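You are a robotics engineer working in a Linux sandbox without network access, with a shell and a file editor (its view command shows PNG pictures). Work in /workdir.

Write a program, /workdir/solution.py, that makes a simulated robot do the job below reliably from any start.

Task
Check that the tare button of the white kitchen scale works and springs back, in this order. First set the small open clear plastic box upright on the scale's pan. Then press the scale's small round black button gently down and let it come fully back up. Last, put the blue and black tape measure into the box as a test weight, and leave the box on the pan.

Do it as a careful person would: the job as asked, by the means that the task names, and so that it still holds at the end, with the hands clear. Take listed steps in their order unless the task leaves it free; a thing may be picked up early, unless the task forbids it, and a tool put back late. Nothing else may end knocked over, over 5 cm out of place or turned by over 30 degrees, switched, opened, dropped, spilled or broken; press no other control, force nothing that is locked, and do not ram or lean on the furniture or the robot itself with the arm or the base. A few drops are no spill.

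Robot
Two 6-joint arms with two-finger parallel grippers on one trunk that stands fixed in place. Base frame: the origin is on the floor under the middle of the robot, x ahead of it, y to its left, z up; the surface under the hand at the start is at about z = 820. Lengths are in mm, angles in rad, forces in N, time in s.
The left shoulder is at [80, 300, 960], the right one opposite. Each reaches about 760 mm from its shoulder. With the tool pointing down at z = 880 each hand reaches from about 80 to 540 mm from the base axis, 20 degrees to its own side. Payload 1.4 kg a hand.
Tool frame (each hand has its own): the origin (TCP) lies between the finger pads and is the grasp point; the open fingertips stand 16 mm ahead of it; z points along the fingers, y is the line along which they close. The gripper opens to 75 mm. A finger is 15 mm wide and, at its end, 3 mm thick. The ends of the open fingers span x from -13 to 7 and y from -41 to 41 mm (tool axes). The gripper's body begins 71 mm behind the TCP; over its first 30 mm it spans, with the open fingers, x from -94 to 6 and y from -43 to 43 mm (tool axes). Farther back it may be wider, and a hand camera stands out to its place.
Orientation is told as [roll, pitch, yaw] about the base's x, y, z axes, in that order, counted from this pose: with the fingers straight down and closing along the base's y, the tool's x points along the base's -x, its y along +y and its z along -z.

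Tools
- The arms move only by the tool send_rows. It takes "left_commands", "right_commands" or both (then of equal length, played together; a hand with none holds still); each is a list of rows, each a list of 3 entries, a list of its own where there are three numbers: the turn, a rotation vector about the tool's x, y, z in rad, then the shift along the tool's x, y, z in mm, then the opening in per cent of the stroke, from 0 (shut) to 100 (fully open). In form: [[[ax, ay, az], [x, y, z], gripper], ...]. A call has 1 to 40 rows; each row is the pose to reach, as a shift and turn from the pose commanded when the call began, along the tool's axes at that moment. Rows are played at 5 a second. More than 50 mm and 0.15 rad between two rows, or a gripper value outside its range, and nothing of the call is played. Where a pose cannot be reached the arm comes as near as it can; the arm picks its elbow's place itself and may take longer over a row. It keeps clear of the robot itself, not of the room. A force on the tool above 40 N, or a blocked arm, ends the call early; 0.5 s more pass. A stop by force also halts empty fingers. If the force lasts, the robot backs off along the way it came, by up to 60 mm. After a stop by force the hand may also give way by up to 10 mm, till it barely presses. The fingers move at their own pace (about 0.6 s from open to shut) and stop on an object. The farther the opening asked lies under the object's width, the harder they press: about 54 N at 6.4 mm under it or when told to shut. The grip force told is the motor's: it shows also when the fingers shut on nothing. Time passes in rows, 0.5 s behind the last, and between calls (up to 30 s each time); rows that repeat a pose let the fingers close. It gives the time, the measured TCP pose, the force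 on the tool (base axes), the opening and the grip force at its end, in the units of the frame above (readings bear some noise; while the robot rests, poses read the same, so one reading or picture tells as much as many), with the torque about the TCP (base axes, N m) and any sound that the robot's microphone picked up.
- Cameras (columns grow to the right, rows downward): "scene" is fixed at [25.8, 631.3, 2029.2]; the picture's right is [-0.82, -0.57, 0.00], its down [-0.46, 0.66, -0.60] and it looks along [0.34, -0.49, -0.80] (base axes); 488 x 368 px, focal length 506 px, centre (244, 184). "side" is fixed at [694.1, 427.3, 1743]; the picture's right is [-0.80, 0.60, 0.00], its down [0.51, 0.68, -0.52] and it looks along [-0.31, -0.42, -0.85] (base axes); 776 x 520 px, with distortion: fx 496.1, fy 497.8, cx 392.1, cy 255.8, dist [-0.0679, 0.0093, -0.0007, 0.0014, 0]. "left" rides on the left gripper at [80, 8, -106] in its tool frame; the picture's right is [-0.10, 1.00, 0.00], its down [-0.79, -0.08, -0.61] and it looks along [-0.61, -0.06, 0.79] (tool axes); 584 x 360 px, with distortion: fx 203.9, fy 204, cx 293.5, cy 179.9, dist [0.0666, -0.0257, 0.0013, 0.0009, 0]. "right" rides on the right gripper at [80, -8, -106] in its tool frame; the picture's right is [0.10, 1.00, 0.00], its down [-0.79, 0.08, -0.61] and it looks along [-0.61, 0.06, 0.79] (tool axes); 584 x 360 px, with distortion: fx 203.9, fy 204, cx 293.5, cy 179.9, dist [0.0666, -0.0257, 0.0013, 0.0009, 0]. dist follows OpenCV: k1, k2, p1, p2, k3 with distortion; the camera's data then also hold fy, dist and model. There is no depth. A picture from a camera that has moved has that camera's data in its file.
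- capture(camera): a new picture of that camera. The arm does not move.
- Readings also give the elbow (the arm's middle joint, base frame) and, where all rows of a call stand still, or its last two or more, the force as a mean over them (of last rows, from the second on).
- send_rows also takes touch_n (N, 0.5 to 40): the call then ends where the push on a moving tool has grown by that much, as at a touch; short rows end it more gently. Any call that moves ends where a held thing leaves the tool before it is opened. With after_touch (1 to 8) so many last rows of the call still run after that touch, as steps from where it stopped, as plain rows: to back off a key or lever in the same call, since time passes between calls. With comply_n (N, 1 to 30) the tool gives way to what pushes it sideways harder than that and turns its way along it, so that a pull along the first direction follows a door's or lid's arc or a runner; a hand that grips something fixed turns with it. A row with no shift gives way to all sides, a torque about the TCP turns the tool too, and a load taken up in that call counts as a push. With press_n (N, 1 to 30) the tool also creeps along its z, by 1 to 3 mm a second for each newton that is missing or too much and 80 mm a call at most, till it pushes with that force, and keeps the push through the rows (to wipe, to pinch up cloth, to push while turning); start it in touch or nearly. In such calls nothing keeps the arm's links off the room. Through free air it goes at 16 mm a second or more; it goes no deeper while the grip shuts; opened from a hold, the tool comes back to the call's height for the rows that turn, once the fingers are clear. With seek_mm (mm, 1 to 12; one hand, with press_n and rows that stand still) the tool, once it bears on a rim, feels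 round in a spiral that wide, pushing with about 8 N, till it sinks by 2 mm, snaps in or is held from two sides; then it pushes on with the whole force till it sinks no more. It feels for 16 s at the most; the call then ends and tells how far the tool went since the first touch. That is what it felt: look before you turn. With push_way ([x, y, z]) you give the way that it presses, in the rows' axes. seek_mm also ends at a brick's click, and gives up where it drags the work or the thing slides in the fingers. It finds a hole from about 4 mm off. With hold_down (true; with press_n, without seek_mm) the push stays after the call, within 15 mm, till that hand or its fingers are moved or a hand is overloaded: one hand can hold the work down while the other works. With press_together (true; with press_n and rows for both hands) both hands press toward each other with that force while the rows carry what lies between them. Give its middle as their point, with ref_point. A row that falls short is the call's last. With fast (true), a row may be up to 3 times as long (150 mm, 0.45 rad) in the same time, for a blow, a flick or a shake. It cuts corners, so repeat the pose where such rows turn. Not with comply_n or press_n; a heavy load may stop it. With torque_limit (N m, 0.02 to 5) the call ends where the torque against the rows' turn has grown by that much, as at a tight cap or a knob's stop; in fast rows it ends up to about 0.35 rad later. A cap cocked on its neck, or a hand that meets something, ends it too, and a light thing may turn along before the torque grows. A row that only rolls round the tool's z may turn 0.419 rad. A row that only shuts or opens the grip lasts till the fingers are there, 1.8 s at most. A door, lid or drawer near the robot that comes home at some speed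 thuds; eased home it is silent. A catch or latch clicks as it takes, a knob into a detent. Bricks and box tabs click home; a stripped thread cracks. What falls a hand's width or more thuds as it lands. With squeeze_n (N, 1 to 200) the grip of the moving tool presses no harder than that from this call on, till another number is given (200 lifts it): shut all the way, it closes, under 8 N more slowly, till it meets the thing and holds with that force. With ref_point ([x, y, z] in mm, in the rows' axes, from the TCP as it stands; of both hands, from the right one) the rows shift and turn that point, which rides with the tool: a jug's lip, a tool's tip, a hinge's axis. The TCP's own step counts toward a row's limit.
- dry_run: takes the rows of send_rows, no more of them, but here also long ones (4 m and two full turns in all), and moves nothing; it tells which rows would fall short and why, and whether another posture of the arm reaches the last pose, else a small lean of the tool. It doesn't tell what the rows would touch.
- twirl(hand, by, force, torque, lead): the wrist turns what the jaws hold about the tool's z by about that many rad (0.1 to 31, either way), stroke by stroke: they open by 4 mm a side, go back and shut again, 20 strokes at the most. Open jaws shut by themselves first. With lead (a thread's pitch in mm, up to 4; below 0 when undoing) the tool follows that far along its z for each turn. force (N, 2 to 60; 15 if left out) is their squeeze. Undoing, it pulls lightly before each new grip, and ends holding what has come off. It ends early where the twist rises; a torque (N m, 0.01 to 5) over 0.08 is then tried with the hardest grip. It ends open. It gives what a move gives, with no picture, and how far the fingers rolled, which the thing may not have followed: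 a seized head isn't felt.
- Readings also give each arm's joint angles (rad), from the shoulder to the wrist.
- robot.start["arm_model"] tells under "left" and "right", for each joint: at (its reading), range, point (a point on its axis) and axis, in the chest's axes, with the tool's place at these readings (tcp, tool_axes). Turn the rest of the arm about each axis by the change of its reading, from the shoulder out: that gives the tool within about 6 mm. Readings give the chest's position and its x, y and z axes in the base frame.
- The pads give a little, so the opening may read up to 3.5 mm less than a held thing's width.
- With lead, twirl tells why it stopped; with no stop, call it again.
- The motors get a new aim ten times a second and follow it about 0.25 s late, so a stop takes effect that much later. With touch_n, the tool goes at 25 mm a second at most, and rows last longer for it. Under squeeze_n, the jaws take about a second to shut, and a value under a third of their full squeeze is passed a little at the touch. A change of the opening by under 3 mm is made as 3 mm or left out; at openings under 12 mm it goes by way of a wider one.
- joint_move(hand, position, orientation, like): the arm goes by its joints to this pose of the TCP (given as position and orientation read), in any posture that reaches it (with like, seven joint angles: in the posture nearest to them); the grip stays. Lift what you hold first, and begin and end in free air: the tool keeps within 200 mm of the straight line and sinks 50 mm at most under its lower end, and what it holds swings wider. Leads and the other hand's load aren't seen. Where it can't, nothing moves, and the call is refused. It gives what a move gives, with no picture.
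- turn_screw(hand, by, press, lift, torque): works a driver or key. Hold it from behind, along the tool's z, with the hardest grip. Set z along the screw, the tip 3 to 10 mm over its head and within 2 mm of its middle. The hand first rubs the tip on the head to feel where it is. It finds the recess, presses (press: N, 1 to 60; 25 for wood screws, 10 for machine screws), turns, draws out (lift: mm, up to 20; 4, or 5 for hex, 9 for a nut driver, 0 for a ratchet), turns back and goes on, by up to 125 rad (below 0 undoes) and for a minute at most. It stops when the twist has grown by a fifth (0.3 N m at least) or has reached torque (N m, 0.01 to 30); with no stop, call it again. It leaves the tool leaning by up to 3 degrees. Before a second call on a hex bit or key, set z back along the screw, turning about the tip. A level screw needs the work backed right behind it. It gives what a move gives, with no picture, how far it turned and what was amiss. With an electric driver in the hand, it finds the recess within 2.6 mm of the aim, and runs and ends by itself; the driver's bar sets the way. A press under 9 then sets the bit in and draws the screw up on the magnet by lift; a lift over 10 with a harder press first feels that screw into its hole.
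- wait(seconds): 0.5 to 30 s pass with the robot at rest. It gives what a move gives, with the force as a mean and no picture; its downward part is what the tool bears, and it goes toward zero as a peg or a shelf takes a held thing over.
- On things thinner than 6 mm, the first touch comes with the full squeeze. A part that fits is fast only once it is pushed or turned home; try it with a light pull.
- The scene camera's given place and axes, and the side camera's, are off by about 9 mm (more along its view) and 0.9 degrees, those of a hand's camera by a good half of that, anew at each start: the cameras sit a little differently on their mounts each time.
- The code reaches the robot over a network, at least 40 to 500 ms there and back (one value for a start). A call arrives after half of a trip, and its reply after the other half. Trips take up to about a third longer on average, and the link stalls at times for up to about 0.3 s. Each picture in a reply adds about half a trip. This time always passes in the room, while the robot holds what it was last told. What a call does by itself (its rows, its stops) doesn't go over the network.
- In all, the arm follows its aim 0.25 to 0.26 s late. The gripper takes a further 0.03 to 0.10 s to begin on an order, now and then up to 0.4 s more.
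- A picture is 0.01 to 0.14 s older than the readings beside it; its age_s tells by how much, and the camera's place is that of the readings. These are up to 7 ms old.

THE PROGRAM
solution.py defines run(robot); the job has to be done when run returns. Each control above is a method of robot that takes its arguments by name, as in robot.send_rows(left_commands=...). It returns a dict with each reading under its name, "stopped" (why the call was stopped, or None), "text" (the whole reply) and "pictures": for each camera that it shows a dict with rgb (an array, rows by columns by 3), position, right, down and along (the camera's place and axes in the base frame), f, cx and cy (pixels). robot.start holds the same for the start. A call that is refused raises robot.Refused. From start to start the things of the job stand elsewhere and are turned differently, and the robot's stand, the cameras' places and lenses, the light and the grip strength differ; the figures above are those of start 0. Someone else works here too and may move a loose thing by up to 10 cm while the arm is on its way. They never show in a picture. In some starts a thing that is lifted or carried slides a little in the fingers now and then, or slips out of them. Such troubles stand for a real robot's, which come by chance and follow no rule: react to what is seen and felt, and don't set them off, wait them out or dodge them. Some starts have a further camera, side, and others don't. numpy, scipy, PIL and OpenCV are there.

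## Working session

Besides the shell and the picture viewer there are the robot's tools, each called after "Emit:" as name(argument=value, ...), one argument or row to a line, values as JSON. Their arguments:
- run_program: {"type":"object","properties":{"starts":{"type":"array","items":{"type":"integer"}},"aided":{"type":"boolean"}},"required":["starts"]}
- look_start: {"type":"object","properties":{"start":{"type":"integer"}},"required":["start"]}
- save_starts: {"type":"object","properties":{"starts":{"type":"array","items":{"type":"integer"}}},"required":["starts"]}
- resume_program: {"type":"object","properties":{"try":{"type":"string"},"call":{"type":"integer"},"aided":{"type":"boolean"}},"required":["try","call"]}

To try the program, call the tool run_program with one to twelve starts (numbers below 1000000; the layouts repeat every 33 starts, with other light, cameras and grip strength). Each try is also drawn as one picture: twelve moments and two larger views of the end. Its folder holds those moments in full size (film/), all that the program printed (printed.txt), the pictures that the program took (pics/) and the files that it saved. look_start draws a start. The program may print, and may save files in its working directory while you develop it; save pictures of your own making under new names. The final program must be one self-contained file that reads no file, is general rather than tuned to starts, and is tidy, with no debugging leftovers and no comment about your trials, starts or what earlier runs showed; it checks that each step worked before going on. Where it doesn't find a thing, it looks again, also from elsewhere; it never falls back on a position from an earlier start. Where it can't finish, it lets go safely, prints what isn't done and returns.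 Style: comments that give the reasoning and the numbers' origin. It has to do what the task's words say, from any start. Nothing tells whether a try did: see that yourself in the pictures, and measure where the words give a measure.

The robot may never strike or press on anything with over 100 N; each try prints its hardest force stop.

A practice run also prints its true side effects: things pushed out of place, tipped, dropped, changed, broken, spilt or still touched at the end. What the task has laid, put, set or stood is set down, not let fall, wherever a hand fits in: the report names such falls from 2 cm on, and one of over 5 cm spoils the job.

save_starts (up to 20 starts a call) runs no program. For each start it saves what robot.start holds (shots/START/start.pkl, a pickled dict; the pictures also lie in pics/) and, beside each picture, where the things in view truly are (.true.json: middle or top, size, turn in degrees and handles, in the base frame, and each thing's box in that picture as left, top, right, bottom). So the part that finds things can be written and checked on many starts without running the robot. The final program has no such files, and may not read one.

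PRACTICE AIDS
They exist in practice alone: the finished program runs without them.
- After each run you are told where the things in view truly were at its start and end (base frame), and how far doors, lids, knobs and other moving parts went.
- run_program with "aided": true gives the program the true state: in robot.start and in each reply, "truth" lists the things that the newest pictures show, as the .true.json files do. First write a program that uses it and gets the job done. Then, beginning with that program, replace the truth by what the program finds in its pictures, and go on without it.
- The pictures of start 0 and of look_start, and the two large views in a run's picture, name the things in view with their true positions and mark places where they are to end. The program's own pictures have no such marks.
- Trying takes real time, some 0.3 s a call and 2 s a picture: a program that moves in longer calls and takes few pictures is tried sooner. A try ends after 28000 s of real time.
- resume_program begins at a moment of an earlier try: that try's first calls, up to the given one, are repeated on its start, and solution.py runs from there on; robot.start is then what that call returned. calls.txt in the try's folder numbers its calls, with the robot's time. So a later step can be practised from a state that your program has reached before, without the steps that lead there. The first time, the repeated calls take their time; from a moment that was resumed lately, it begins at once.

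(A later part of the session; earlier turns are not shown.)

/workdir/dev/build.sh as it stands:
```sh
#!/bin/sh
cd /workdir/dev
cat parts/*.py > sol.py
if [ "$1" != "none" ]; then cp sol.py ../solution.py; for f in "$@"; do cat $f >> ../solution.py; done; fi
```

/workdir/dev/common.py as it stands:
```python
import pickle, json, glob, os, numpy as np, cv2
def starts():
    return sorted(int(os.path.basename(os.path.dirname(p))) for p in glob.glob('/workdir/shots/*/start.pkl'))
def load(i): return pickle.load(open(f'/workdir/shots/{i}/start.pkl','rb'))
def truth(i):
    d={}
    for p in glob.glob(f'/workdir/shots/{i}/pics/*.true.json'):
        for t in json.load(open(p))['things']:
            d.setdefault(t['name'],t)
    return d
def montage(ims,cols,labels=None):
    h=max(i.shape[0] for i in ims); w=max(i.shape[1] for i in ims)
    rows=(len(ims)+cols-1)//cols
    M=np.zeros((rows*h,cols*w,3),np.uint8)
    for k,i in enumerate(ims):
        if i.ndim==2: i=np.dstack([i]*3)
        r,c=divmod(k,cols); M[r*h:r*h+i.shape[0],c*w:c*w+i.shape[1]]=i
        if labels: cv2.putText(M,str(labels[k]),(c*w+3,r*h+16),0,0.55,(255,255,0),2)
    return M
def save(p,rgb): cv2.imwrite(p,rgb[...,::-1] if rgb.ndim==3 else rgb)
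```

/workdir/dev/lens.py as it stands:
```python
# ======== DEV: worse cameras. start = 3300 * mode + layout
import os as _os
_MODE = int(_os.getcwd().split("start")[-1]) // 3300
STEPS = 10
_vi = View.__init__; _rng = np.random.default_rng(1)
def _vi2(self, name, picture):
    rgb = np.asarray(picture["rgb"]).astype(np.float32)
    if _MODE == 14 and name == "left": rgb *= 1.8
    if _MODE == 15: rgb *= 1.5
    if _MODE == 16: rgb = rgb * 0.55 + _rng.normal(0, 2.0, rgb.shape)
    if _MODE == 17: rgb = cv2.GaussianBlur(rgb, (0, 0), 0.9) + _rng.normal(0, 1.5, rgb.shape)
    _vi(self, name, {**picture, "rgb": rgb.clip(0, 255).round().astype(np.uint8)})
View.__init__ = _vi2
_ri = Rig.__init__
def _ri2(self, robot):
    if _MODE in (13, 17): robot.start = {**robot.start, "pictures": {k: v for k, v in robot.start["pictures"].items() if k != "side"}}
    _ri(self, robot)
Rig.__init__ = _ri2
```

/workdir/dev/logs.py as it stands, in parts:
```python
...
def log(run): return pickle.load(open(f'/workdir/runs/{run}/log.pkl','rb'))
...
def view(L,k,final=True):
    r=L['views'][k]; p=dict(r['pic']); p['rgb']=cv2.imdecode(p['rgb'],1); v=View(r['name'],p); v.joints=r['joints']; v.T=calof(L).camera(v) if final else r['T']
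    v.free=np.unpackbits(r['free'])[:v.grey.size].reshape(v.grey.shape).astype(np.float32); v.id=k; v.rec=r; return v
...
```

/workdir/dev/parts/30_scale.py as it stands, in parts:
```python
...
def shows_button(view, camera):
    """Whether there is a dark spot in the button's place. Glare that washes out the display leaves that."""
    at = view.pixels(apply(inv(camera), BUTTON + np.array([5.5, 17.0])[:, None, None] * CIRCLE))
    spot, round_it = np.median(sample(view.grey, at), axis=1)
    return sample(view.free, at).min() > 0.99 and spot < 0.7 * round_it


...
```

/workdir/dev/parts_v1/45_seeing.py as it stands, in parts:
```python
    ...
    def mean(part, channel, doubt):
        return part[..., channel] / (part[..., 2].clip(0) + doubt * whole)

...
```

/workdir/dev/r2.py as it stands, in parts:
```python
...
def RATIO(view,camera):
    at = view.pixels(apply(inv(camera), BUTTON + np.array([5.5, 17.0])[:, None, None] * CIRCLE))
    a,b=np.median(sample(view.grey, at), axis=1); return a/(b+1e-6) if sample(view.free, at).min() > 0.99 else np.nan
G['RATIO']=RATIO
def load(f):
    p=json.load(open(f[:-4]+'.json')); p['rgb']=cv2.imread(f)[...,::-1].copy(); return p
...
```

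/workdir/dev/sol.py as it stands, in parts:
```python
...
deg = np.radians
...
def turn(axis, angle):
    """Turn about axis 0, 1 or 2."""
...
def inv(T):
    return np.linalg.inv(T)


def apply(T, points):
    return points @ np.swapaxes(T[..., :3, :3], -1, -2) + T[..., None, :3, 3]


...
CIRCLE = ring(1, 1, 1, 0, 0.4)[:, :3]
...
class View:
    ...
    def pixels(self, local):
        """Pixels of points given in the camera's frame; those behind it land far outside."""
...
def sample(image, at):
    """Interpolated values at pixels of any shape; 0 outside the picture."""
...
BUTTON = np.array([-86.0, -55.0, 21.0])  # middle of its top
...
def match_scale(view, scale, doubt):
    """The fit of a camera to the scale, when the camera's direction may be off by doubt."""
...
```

Emit:
run_program(
  starts=[351,42923,42924,42925,46226,49527,52829,52830,56131,56132],
  aided=true,
)

```text
start 351: the program ran to its end; ended at 522 s after 204 calls; force stops 0; side effects: none; picture: runs/029_start351/film.png
truly, at the start (base frame, mm): small lidded box middle [551.0, -328.0, 850.0], turned 172.0 degrees; kitchen scale pan top [568.0, -134.0, 838.0], turned -90.0 degrees; kitchen scale tare button middle [464.0, -189.0, 839.0], slid to -0.0 (shut 0.0, open 2.0); tape measure middle [537.0, 4.0, 853.0], turned 60.0 degrees; marker pen middle [520.0, 296.0, 829.0], turned 90.0 degrees; thread cone middle [795.0, 215.0, 879.0], turned 90.0 degrees; thread cone middle [795.0, 405.0, 879.0], turned 90.0 degrees; thread cone middle [820.0, 320.0, 879.0], turned 90.0 degrees
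truly, at the end (base frame, mm): small lidded box middle [567.0, -134.0, 868.0], turned -140.0 degrees; kitchen scale pan top [568.0, -134.0, 838.0], turned -90.0 degrees; kitchen scale tare button middle [464.0, -189.0, 839.0], slid to -0.0 (shut 0.0, open 2.0); tape measure middle [566.0, -135.0, 875.0], turned 41.0 degrees; marker pen middle [520.0, 296.0, 829.0], turned 90.0 degrees
truly, parts that move: kitchen scale tare button slides from 0 (shut) to 2 (open) mm: -0 at the start, -0 to 2 on the way, -0 at the end; top packing chest drawer slides from 0 (shut) to 368 (open) mm: 0 at the start, 0 to 0 on the way, 0 at the end; desk lamp switch slides from 0 (shut) to 2 (open) mm: -0 at the start, -0 to -0 on the way, -0 at the end
Looking again, because the box seems to have been moved.
The tare button sprang back, and the display shows zero.
Done: the box is on the pan, tared, with the tape measure in it.

start 42923: the program ran to its end; ended at 518 s after 202 calls; force stops 0; side effects: none; picture: runs/029_start42923/film.png
truly, at the start (base frame, mm): small lidded box middle [532.0, -323.0, 850.0], turned -128.0 degrees; kitchen scale pan top [565.0, -30.0, 838.0], turned -90.0 degrees; kitchen scale tare button middle [461.0, -85.0, 839.0], slid to -0.0 (shut 0.0, open 2.0); tape measure middle [656.0, 251.0, 853.0], turned 122.0 degrees; marker pen middle [517.0, 400.0, 829.0], turned 90.0 degrees; thread cone middle [745.0, 215.0, 879.0], turned 90.0 degrees; thread cone middle [745.0, 405.0, 879.0], turned 90.0 degrees; kitchen scale middle [547.0, -30.0, 829.0], turned -90.0 degrees; thread cone middle [770.0, 320.0, 879.0], turned 90.0 degrees; thread cone middle [770.0, 130.0, 879.0], turned 90.0 degrees; desk lamp middle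 [651.0, -710.0, 1048.0], turned -70.0 degrees
truly, at the end (base frame, mm): small lidded box middle [566.0, -29.0, 868.0], turned -59.0 degrees; kitchen scale pan top [565.0, -30.0, 838.0], turned -90.0 degrees; kitchen scale tare button middle [461.0, -85.0, 839.0], slid to -0.0 (shut 0.0, open 2.0); tape measure middle [565.0, -32.0, 875.0], turned 121.0 degrees; marker pen middle [517.0, 400.0, 829.0], turned 90.0 degrees
truly, parts that move: kitchen scale tare button slides from 0 (shut) to 2 (open) mm: -0 at the start, -0 to 2 on the way, -0 at the end; top packing chest drawer slides from 0 (shut) to 368 (open) mm: 0 at the start, 0 to 0 on the way, 0 at the end
Looking again, because the box seems to have been moved.
The tare button sprang back, and the display shows zero.
Done: the box is on the pan, tared, with the tape measure in it.

start 42924: the program ran to its end; ended at 479 s after 216 calls; force stops 0; side effects: none; picture: runs/029_start42924/film.png
truly, at the start (base frame, mm): small lidded box middle [424.0, -174.0, 850.0], turned 105.0 degrees; kitchen scale pan top [555.0, 20.0, 838.0], turned -90.0 degrees; kitchen scale tare button middle [451.0, -35.0, 839.0], slid to -0.0 (shut 0.0, open 2.0); tape measure middle [630.0, 205.0, 853.0], turned 42.0 degrees; marker pen middle [507.0, 450.0, 829.0], turned 90.0 degrees; kitchen scale middle [537.0, 20.0, 829.0], turned -90.0 degrees; thread cone middle [745.0, 265.0, 879.0], turned 90.0 degrees; top packing chest drawer middle [535.0, -50.0, 644.0], slid to 0.0 (shut 0.0, open 368.0); thread cone middle [770.0, 370.0, 879.0], turned 90.0 degrees; thread cone middle [745.0, 455.0, 879.0], turned 90.0 degrees; glass storage jar middle [767.0, -180.0, 886.0], turned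 90.0 degrees; lid middle [767.0, -180.0, 954.0], turned 90.0 degrees; thread cone middle [770.0, 180.0, 879.0], turned 90.0 degrees; desk lamp cord middle [779.0, -427.0, 848.0]; wide funnel middle [727.0, -20.0, 857.0], turned 90.0 degrees; desk lamp plug middle [838.0, -380.0, 980.0], turned -90.0 degrees
truly, at the end (base frame, mm): small lidded box middle [559.0, 21.0, 868.0], turned -180.0 degrees; kitchen scale pan top [555.0, 20.0, 838.0], turned -90.0 degrees; kitchen scale tare button middle [451.0, -35.0, 839.0], slid to -0.0 (shut 0.0, open 2.0); tape measure middle [560.0, 20.0, 875.0], turned -1.0 degrees; marker pen middle [507.0, 450.0, 829.0], turned 90.0 degrees
truly, parts that move: kitchen scale tare button slides from 0 (shut) to 2 (open) mm: -0 at the start, -0 to 2 on the way, -0 at the end; top packing chest drawer slides from 0 (shut) to 368 (open) mm: 0 at the start, 0 to 0 on the way, 0 at the end
Looking again, because the box has slid to the fingertips.
The tare button sprang back, and the display shows zero.
Done: the box is on the pan, tared, with the tape measure in it.

start 42925: the program ran to its end; ended at 392 s after 171 calls; force stops 0; side effects: none; picture: runs/029_start42925/film.png
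truly, at the start (base frame, mm): small lidded box middle [544.0, -374.0, 850.0], turned 87.0 degrees; kitchen scale pan top [568.0, -25.0, 838.0], turned -90.0 degrees; kitchen scale tare button middle [464.0, -80.0, 839.0], slid to -0.0 (shut 0.0, open 2.0); tape measure middle [482.0, 137.0, 853.0], turned 105.0 degrees; marker pen middle [520.0, 405.0, 829.0], turned 90.0 degrees; kitchen scale middle [550.0, -25.0, 829.0], turned -90.0 degrees; thread cone middle [795.0, 265.0, 879.0], turned 90.0 degrees; thread cone middle [795.0, 455.0, 879.0], turned 90.0 degrees; thread cone middle [820.0, 370.0, 879.0], turned 90.0 degrees; thread cone middle [820.0, 180.0, 879.0], turned 90.0 degrees
truly, at the end (base frame, mm): small lidded box middle [569.0, -23.0, 868.0], turned 140.0 degrees; kitchen scale pan top [568.0, -25.0, 838.0], turned -90.0 degrees; kitchen scale tare button middle [464.0, -80.0, 839.0], slid to -0.0 (shut 0.0, open 2.0); tape measure middle [569.0, -27.0, 875.0], turned 139.0 degrees; marker pen middle [520.0, 405.0, 829.0], turned 90.0 degrees
truly, parts that move: kitchen scale tare button slides from 0 (shut) to 2 (open) mm: -0 at the start, -0 to 2 on the way, -0 at the end; top packing chest drawer slides from 0 (shut) to 368 (open) mm: 0 at the start, 0 to 0 on the way, 0 at the end; desk lamp switch slides from 0 (shut) to 2 (open) mm: -0 at the start, -0 to -0 on the way, -0 at the end
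The tare button sprang back, and the display shows zero.
Done: the box is on the pan, tared, with the tape measure in it.

start 46226: the program ran to its end; ended at 90 s after 40 calls; force stops 0; side effects: none; picture: runs/029_start46226/film.png
truly, at the start (base frame, mm): small lidded box middle [563.0, -213.0, 850.0], turned 55.0 degrees; kitchen scale pan top [618.0, -6.0, 838.0], turned -90.0 degrees; kitchen scale tare button middle [514.0, -61.0, 839.0], slid to -0.0 (shut 0.0, open 2.0); tape measure middle [501.0, 151.0, 853.0], turned 175.0 degrees; marker pen middle [570.0, 424.0, 829.0], turned 90.0 degrees; kitchen scale middle [600.0, -6.0, 829.0], turned -90.0 degrees; glass storage jar middle [830.0, -206.0, 886.0], turned 90.0 degrees; thread cone middle [845.0, 315.0, 879.0], turned 90.0 degrees; lid middle [830.0, -206.0, 954.0], turned 90.0 degrees
truly, at the end (base frame, mm): small lidded box middle [563.0, -213.0, 850.0], turned 55.0 degrees; kitchen scale pan top [618.0, -6.0, 838.0], turned -90.0 degrees; kitchen scale tare button middle [514.0, -61.0, 839.0], slid to -0.0 (shut 0.0, open 2.0); tape measure middle [501.0, 151.0, 853.0], turned 175.0 degrees; marker pen middle [570.0, 424.0, 829.0], turned 90.0 degrees
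truly, parts that move: kitchen scale tare button slides from 0 (shut) to 2 (open) mm: -0 at the start, -0 to -0 on the way, -0 at the end; top packing chest drawer slides from 0 (shut) to 368 (open) mm: 0 at the start, 0 to 0 on the way, 0 at the end
Not finished, because the left hand's camera does not show the scale: the box is not on the pan; the button has not been pressed; the tape measure is not in the box.

start 49527: the program ran to its end; ended at 470 s after 181 calls; force stops 0; side effects: none; picture: runs/029_start49527/film.png
truly, at the start (base frame, mm): small lidded box middle [671.0, -211.0, 850.0], turned -143.0 degrees; kitchen scale pan top [605.0, 20.0, 838.0], turned -90.0 degrees; kitchen scale tare button middle [501.0, -35.0, 839.0], slid to -0.0 (shut 0.0, open 2.0); tape measure middle [536.0, 152.0, 853.0], turned -152.0 degrees; marker pen middle [557.0, 450.0, 829.0], turned 90.0 degrees; kitchen scale middle [587.0, 20.0, 829.0], turned -90.0 degrees; top packing chest drawer middle [585.0, -50.0, 644.0], slid to 0.0 (shut 0.0, open 368.0); thread cone middle [795.0, 265.0, 879.0], turned 90.0 degrees; thread cone middle [795.0, 455.0, 879.0], turned 90.0 degrees; thread cone middle [820.0, 370.0, 879.0], turned 90.0 degrees; thread cone middle [820.0, 180.0, 879.0], turned 90.0 degrees; glass storage jar middle [817.0, -180.0, 886.0], turned 90.0 degrees; lid middle [817.0, -180.0, 954.0], turned 90.0 degrees
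truly, at the end (base frame, mm): small lidded box middle [608.0, 20.0, 868.0], turned -129.0 degrees; kitchen scale pan top [605.0, 20.0, 838.0], turned -90.0 degrees; kitchen scale tare button middle [501.0, -35.0, 839.0], slid to -0.0 (shut 0.0, open 2.0); tape measure middle [605.0, 21.0, 875.0], turned -129.0 degrees; marker pen middle [557.0, 450.0, 829.0], turned 90.0 degrees
truly, parts that move: kitchen scale tare button slides from 0 (shut) to 2 (open) mm: -0 at the start, -0 to 2 on the way, -0 at the end; top packing chest drawer slides from 0 (shut) to 368 (open) mm: 0 at the start, 0 to 0 on the way, 0 at the end
The tare button sprang back, and the display shows zero.
Done: the box is on the pan, tared, with the tape measure in it.

start 52829: the program ran to its end; ended at 393 s after 191 calls; force stops 0; side effects: none; picture: runs/029_start52829/film.png
truly, at the start (base frame, mm): small lidded box middle [598.0, -283.0, 850.0], turned -79.0 degrees; kitchen scale pan top [521.0, 20.0, 838.0], turned -90.0 degrees; kitchen scale tare button middle [417.0, -35.0, 839.0], slid to -0.0 (shut 0.0, open 2.0); tape measure middle [524.0, 242.0, 853.0], turned 114.0 degrees; marker pen middle [473.0, 450.0, 829.0], turned 90.0 degrees; kitchen scale middle [503.0, 20.0, 829.0], turned -90.0 degrees; glass storage jar middle [733.0, -180.0, 886.0], turned 90.0 degrees; lid middle [733.0, -180.0, 954.0], turned 90.0 degrees; top packing chest drawer middle [585.0, -50.0, 644.0], slid to 0.0 (shut 0.0, open 368.0); thread cone middle [795.0, 265.0, 879.0], turned 90.0 degrees; wide funnel middle [693.0, -20.0, 857.0], turned 90.0 degrees; thread cone middle [795.0, 455.0, 879.0], turned 90.0 degrees; thread cone middle [820.0, 370.0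, 879.0], turned 90.0 degrees; thread cone middle [820.0, 180.0, 879.0], turned 90.0 degrees
truly, at the end (base frame, mm): small lidded box middle [523.0, 22.0, 868.0], turned -40.0 degrees; kitchen scale pan top [521.0, 20.0, 838.0], turned -90.0 degrees; kitchen scale tare button middle [417.0, -35.0, 839.0], slid to -0.0 (shut 0.0, open 2.0); tape measure middle [521.0, 22.0, 875.0], turned 138.0 degrees; marker pen middle [473.0, 450.0, 829.0], turned 90.0 degrees
truly, parts that move: kitchen scale tare button slides from 0 (shut) to 2 (open) mm: -0 at the start, -0 to 2 on the way, -0 at the end; top packing chest drawer slides from 0 (shut) to 368 (open) mm: 0 at the start, 0 to 0 on the way, 0 at the end; desk lamp switch slides from 0 (shut) to 2 (open) mm: -0 at the start, -0 to -0 on the way, -0 at the end
The tare button sprang back, and the display shows zero.
Done: the box is on the pan, tared, with the tape measure in it.

start 52830: the program ran to its end; ended at 431 s after 174 calls; force stops 0; side effects: none; picture: runs/029_start52830/film.png
truly, at the start (base frame, mm): small lidded box middle [630.0, -211.0, 850.0], turned -175.0 degrees; kitchen scale pan top [618.0, -18.0, 838.0], turned -90.0 degrees; kitchen scale tare button middle [514.0, -73.0, 839.0], slid to -0.0 (shut 0.0, open 2.0); tape measure middle [519.0, 223.0, 853.0], turned 22.0 degrees; marker pen middle [570.0, 412.0, 829.0], turned 90.0 degrees; kitchen scale middle [600.0, -18.0, 829.0], turned -90.0 degrees; top packing chest drawer middle [635.0, -50.0, 644.0], slid to 0.0 (shut 0.0, open 368.0); glass storage jar middle [830.0, -218.0, 886.0], turned 90.0 degrees; lid middle [830.0, -218.0, 954.0], turned 90.0 degrees
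truly, at the end (base frame, mm): small lidded box middle [617.0, -18.0, 868.0], turned 160.0 degrees; kitchen scale pan top [618.0, -18.0, 838.0], turned -90.0 degrees; kitchen scale tare button middle [514.0, -73.0, 839.0], slid to -0.0 (shut 0.0, open 2.0); tape measure middle [615.0, -18.0, 875.0], turned -17.0 degrees; marker pen middle [570.0, 412.0, 829.0], turned 90.0 degrees
truly, parts that move: kitchen scale tare button slides from 0 (shut) to 2 (open) mm: -0 at the start, -0 to 2 on the way, -0 at the end; top packing chest drawer slides from 0 (shut) to 368 (open) mm: 0 at the start, 0 to 0 on the way, 0 at the end
The tare button sprang back, and the display shows zero.
Done: the box is on the pan, tared, with the tape measure in it.

start 56131: the program ran to its end; ended at 437 s after 192 calls; force stops 0; side effects: none; picture: runs/029_start56131/film.png
truly, at the start (base frame, mm): small lidded box middle [613.0, -160.0, 850.0], turned 91.0 degrees; kitchen scale pan top [518.0, 65.0, 838.0], turned -90.0 degrees; kitchen scale tare button middle [414.0, 10.0, 839.0], slid to -0.0 (shut 0.0, open 2.0); tape measure middle [419.0, 303.0, 853.0], turned 101.0 degrees; marker pen middle [470.0, 495.0, 829.0], turned 90.0 degrees; kitchen scale middle [500.0, 65.0, 829.0], turned -90.0 degrees; thread cone middle [745.0, 265.0, 879.0], turned 90.0 degrees; glass storage jar middle [730.0, -135.0, 886.0], turned 90.0 degrees; top packing chest drawer middle [535.0, -50.0, 644.0], slid to 0.0 (shut 0.0, open 368.0); lid middle [730.0, -135.0, 954.0], turned 90.0 degrees; thread cone middle [770.0, 370.0, 879.0], turned 90.0 degrees; thread cone middle [745.0, 455.0, 879.0], turned 90.0 degrees; thread cone middle [770.0, 180.0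, 879.0], turned 90.0 degrees; desk lamp cord middle [779.0, -427.0, 848.0]; wide funnel middle [690.0, 25.0, 857.0], turned 90.0 degrees; desk lamp plug middle [838.0, -380.0, 980.0], turned -90.0 degrees
truly, at the end (base frame, mm): small lidded box middle [516.0, 70.0, 868.0], turned 103.0 degrees; kitchen scale pan top [518.0, 65.0, 838.0], turned -90.0 degrees; kitchen scale tare button middle [414.0, 10.0, 839.0], slid to -0.0 (shut 0.0, open 2.0); tape measure middle [514.0, 70.0, 875.0], turned 101.0 degrees; marker pen middle [470.0, 495.0, 829.0], turned 90.0 degrees
truly, parts that move: kitchen scale tare button slides from 0 (shut) to 2 (open) mm: -0 at the start, -0 to 2 on the way, -0 at the end; top packing chest drawer slides from 0 (shut) to 368 (open) mm: 0 at the start, 0 to 0 on the way, 0 at the end; desk lamp switch slides from 0 (shut) to 2 (open) mm: -0 at the start, -0 to -0 on the way, -0 at the end
The tare button sprang back, and the display shows zero.
Done: the box is on the pan, tared, with the tape measure in it.

start 56132: the program ran to its end; ended at 393 s after 171 calls; force stops 0; side effects: none; picture: runs/029_start56132/film.png
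truly, at the start (base frame, mm): small lidded box middle [607.0, -395.0, 850.0], turned -175.0 degrees; kitchen scale pan top [618.0, -82.0, 838.0], turned -90.0 degrees; kitchen scale tare button middle [514.0, -137.0, 839.0], slid to -0.0 (shut 0.0, open 2.0); tape measure middle [575.0, 124.0, 853.0], turned 1.0 degrees; marker pen middle [570.0, 348.0, 829.0], turned 90.0 degrees; kitchen scale middle [600.0, -82.0, 829.0], turned -90.0 degrees; thread cone middle [845.0, 265.0, 879.0], turned 90.0 degrees
truly, at the end (base frame, mm): small lidded box middle [620.0, -81.0, 868.0], turned 160.0 degrees; kitchen scale pan top [618.0, -82.0, 838.0], turned -90.0 degrees; kitchen scale tare button middle [514.0, -137.0, 839.0], slid to -0.0 (shut 0.0, open 2.0); tape measure middle [612.0, -81.0, 875.0], turned -19.0 degrees; marker pen middle [570.0, 348.0, 829.0], turned 90.0 degrees
truly, parts that move: kitchen scale tare button slides from 0 (shut) to 2 (open) mm: -0 at the start, -0 to 2 on the way, -0 at the end; top packing chest drawer slides from 0 (shut) to 368 (open) mm: 0 at the start, 0 to 0 on the way, 0 at the end; desk lamp switch slides from 0 (shut) to 2 (open) mm: -0 at the start, -0 to -0 on the way, -0 at the end
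The tare button sprang back, and the display shows zero.
Done: the box is on the pan, tared, with the tape measure in it.
```

```bash
cd /workdir/dev && python - <<'EOF'
import pickle,cv2,numpy as np
L=pickle.load(open('/workdir/runs/029_start46226/log.pkl','rb'))
ims=[]
for r in [v for v in L['views'] if v['name']=='left'][:6]:
    a=cv2.imdecode(r['pic']['rgb'],1).astype(np.float32)*1.8
    print(a.clip(0,255).mean(), (a.min(2)>250).mean())
    ims.append(cv2.resize(cv2.cvtColor(a.clip(0,255).astype(np.uint8),cv2.COLOR_RGB2BGR),(440,271),interpolation=cv2.INTER_AREA))
cv2.imwrite('/tmp/m.png',np.vstack([np.hstack(ims[i:i+3]) for i in (0,3)]))
EOF
```

```text
210.60883 0.5229880136986301
199.9208 0.4216324200913242
203.69926 0.4740772450532725
181.62631 0.2799324581430746
179.50146 0.29710806697108066
195.16052 0.33656297564687976
```

View /tmp/m.png

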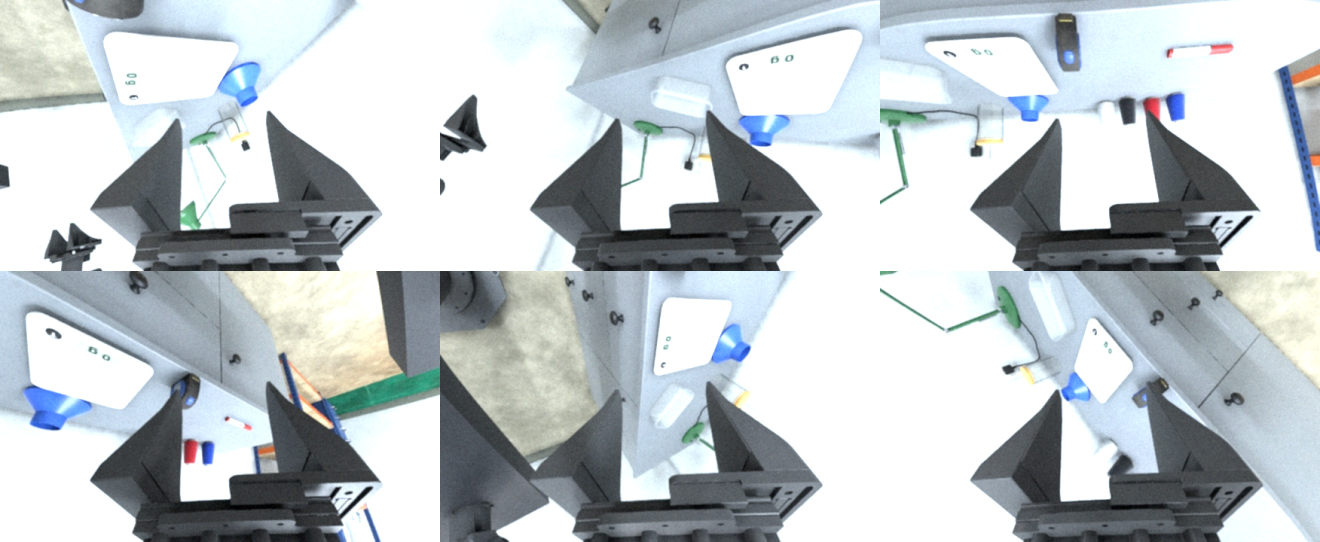

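```bash
cd /workdir/dev && export OMP_NUM_THREADS=1 && cat > r3.py <<'EOF'
from logs import *
import sol
REC=[]
def sb(view,camera):
    at = view.pixels(apply(inv(camera), BUTTON + np.array([5.5, 17.0])[:, None, None] * CIRCLE))
    s,r=sample(view.grey, at); REC.append((np.median(s)/np.median(r),np.percentile(s,25)/np.median(r),s.min()/np.median(r),sample(view.free, at).min())); return True
sol.shows_button=sb
np.set_printoptions(precision=2)
L=log('029_start46226'); S=L['scales'][-1]
for k,r in enumerate(L['views']):
    if r['name']!='left': continue
    v=view(L,k,False); v.rgb=(v.rgb*1.8).clip(0,255).astype(np.uint8); v.grey=cv2.cvtColor(v.rgb,cv2.COLOR_RGB2GRAY).astype(np.float32)
    f=sol.match_scale(v,S,deg(9))
    if not f: print(k,'no fit'); continue
    REC.clear(); sb(v,f[0]); sb(v,turn(2,np.pi)@f[0]); print(k,'%.2f'%f[2],np.array(REC).ravel())
EOF
python r3.py
```

```text
2 0.76 [0.98 0.86 0.71 1.   1.   1.   1.   1.  ]
3 0.76 [0.44 0.38 0.33 1.   1.   1.   1.   1.  ]
4 0.73 [0.89 0.72 0.39 1.   1.   1.   1.   1.  ]
5 0.77 [0.38 0.35 0.32 1.   1.   1.   1.   1.  ]
6 0.77 [0.82 0.67 0.49 1.   1.   1.   1.   1.  ]
7 0.77 [0.78 0.64 0.49 1.   1.   1.   1.   1.  ]
8 0.68 [0.37 0.34 0.32 1.   1.   1.   1.   1.  ]
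9 0.76 [0.97 0.84 0.66 1.   1.   1.   1.   1.  ]
10 0.77 [0.87 0.65 0.39 1.   1.   1.   1.   1.  ]
11 0.78 [0.57 0.39 0.33 1.   1.   1.   1.   1.  ]
12 0.75 [0.81 0.64 0.45 1.   1.   1.   1.   1.  ]
13 0.76 [0.93 0.74 0.55 1.   1.   1.   1.   1.  ]
14 0.68 [0.5  0.46 0.34 1.   1.   1.   1.   1.  ]
15 0.77 [0.8  0.7  0.42 1.   1.   1.   1.   1.  ]
16 0.77 [0.96 0.83 0.61 1.   1.   1.   1.   1.  ]
17 0.81 [0.53 0.39 0.33 1.   1.   1.   1.   1.  ]
```

```bash
cd /workdir/dev && export OMP_NUM_THREADS=1 && python - <<'EOF'
def sub(f, a, b):
    p = f"parts/{f}"; s = open(p).read(); assert s.count(a) == 1, (f, a, s.count(a)); open(p, "w").write(s.replace(a, b))
sub("30_scale.py", '''    spot, round_it = np.median(sample(view.grey, at), axis=1)
    return sample(view.free, at).min() > 0.99 and spot < 0.7 * round_it
''', '''    spot, round_it = sample(view.grey, at)
    # The button is glossy, and a highlight may cover most of it.
    return sample(view.free, at).min() > 0.99 and spot.min() < 0.75 * np.median(round_it)
''')
EOF
./build.sh log.py lens.py; sed -i 's/a,b=np.median(sample(view.grey, at), axis=1)/a,b=sample(view.grey, at); a,b=a.min(),np.median(b)/; s/^q=o\[(o.*$//' r2.py; python r2.py
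```

```text
hand 243 found 168.0 flipped accepted 0.0
[[0.65 0.09 0.16 0.6  0.   0.85]
 [0.86 0.27 0.19 0.87 0.   0.97]
 [1.   0.9  0.26 1.   0.02 0.99]
 [1.   0.95 0.4  1.   0.17 1.  ]
 [1.   0.98 0.53 1.   0.3  1.03]]
fixed 57 found 48.0 flipped accepted 0.0
[[0.73 0.63 0.05 0.73 0.   0.96]
 [0.78 0.72 0.06 0.79 0.   0.98]
 [1.   0.91 0.28 1.   0.   0.99]
 [1.   0.96 0.78 1.   0.02 1.  ]
 [1.   1.   0.95 1.   0.13 1.  ]]
```

Emit:
run_program(
  starts=[46226,46201,49500],
  aided=true,
)

```text
start 46226: the program ran to its end; ended at 364 s after 173 calls; force stops 0; side effects: none; picture: runs/030_start46226/film.png
truly, at the start (base frame, mm): small lidded box middle [563.0, -213.0, 850.0], turned 55.0 degrees; kitchen scale pan top [618.0, -6.0, 838.0], turned -90.0 degrees; kitchen scale tare button middle [514.0, -61.0, 839.0], slid to -0.0 (shut 0.0, open 2.0); tape measure middle [501.0, 151.0, 853.0], turned 175.0 degrees; marker pen middle [570.0, 424.0, 829.0], turned 90.0 degrees; kitchen scale middle [600.0, -6.0, 829.0], turned -90.0 degrees; glass storage jar middle [830.0, -206.0, 886.0], turned 90.0 degrees; thread cone middle [845.0, 315.0, 879.0], turned 90.0 degrees; lid middle [830.0, -206.0, 954.0], turned 90.0 degrees
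truly, at the end (base frame, mm): small lidded box middle [624.0, -9.0, 868.0], turned -10.0 degrees; kitchen scale pan top [618.0, -6.0, 838.0], turned -90.0 degrees; kitchen scale tare button middle [514.0, -61.0, 839.0], slid to -0.0 (shut 0.0, open 2.0); tape measure middle [630.0, -13.0, 875.0], turned 170.0 degrees; marker pen middle [570.0, 424.0, 829.0], turned 90.0 degrees
truly, parts that move: kitchen scale tare button slides from 0 (shut) to 2 (open) mm: -0 at the start, -0 to 2 on the way, -0 at the end; top packing chest drawer slides from 0 (shut) to 368 (open) mm: 0 at the start, 0 to 0 on the way, 0 at the end
The tare button sprang back, and the display shows zero.
Done: the box is on the pan, tared, with the tape measure in it.

start 46201: the program ran to its end; ended at 426 s after 183 calls; force stops 0; side effects: none; picture: runs/030_start46201/film.png
truly, at the start (base frame, mm): small lidded box middle [532.0, -213.0, 850.0], turned -125.0 degrees; kitchen scale pan top [518.0, 26.0, 838.0], turned -90.0 degrees; kitchen scale tare button middle [414.0, -29.0, 839.0], slid to -0.0 (shut 0.0, open 2.0); tape measure middle [582.0, 246.0, 853.0], turned -171.0 degrees; marker pen middle [470.0, 456.0, 829.0], turned 90.0 degrees; kitchen scale middle [500.0, 26.0, 829.0], turned -90.0 degrees; top packing chest drawer middle [535.0, -100.0, 644.0], slid to 0.0 (shut 0.0, open 368.0); glass storage jar middle [730.0, -174.0, 886.0], turned 90.0 degrees; thread cone middle [745.0, 215.0, 879.0], turned 90.0 degrees; lid middle [730.0, -174.0, 954.0], turned 90.0 degrees; thread cone middle [745.0, 405.0, 879.0], turned 90.0 degrees; thread cone middle [770.0, 320.0, 879.0], turned 90.0 degrees; wide funnel middle [690.0, -14.0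, 857.0], turned 90.0 degrees; thread cone middle [770.0, 130.0, 879.0], turned 90.0 degrees; desk lamp cord middle [779.0, -477.0, 848.0]
truly, at the end (base frame, mm): small lidded box middle [518.0, 23.0, 868.0], turned -169.0 degrees; kitchen scale pan top [518.0, 26.0, 838.0], turned -90.0 degrees; kitchen scale tare button middle [414.0, -29.0, 839.0], slid to -0.0 (shut 0.0, open 2.0); tape measure middle [520.0, 22.0, 875.0], turned -169.0 degrees; marker pen middle [470.0, 456.0, 829.0], turned 90.0 degrees
truly, parts that move: kitchen scale tare button slides from 0 (shut) to 2 (open) mm: -0 at the start, -0 to 2 on the way, -0 at the end; top packing chest drawer slides from 0 (shut) to 368 (open) mm: 0 at the start, 0 to 0 on the way, 0 at the end
The tare button sprang back, and the display shows zero.
Done: the box is on the pan, tared, with the tape measure in it.

start 49500: the program ran to its end; ended at 384 s after 185 calls; force stops 0; side effects: none; picture: runs/030_start49500/film.png
truly, at the start (base frame, mm): small lidded box middle [534.0, -248.0, 850.0], turned -111.0 degrees; kitchen scale pan top [525.0, 70.0, 838.0], turned -90.0 degrees; kitchen scale tare button middle [421.0, 15.0, 839.0], slid to -0.0 (shut 0.0, open 2.0); tape measure middle [542.0, 339.0, 853.0], turned -75.0 degrees; marker pen middle [477.0, 500.0, 829.0], turned 90.0 degrees; kitchen scale middle [507.0, 70.0, 829.0], turned -90.0 degrees; glass storage jar middle [737.0, -130.0, 886.0], turned 90.0 degrees; lid middle [737.0, -130.0, 954.0], turned 90.0 degrees; thread cone middle [795.0, 315.0, 879.0], turned 90.0 degrees; wide funnel middle [697.0, 30.0, 857.0], turned 90.0 degrees; top packing chest drawer middle [585.0, 0.0, 644.0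], slid to 0.0 (shut 0.0, open 368.0); thread cone middle [820.0, 230.0, 879.0], turned 90.0 degrees; desk lamp cord middle [829.0, -377.0, 848.0]; thread cone middle [820.0, 420.0, 879.0], turned 90.0 degrees; thread cone middle [795.0, 505.0, 879.0], turned 90.0 degrees
truly, at the end (base frame, mm): small lidded box middle [528.0, 76.0, 868.0], turned -80.0 degrees; kitchen scale pan top [525.0, 70.0, 838.0], turned -90.0 degrees; kitchen scale tare button middle [421.0, 15.0, 839.0], slid to -0.0 (shut 0.0, open 2.0); tape measure middle [524.0, 75.0, 875.0], turned -81.0 degrees
truly, parts that move: kitchen scale tare button slides from 0 (shut) to 2 (open) mm: -0 at the start, -0 to 2 on the way, -0 at the end; top packing chest drawer slides from 0 (shut) to 368 (open) mm: 0 at the start, 0 to 0 on the way, 0 at the end
The tare button sprang back, and the display shows zero.
Done: the box is on the pan, tared, with the tape measure in it.
```

```bash
cd /workdir/dev && ./build.sh && awk 'length > 120 {print FNR": "length}' ../solution.py; md5sum ../solution.py; cp ../solution.py solution_v4.py; rm -rf parts_v4; cp -r parts parts_v4; rm -rf ../runs/00[0-9]_*/pics ../runs/01[0-9]_*/pics
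```

```text
981d520ac2ccce8c0e184516386b0ab4  ../solution.py
```

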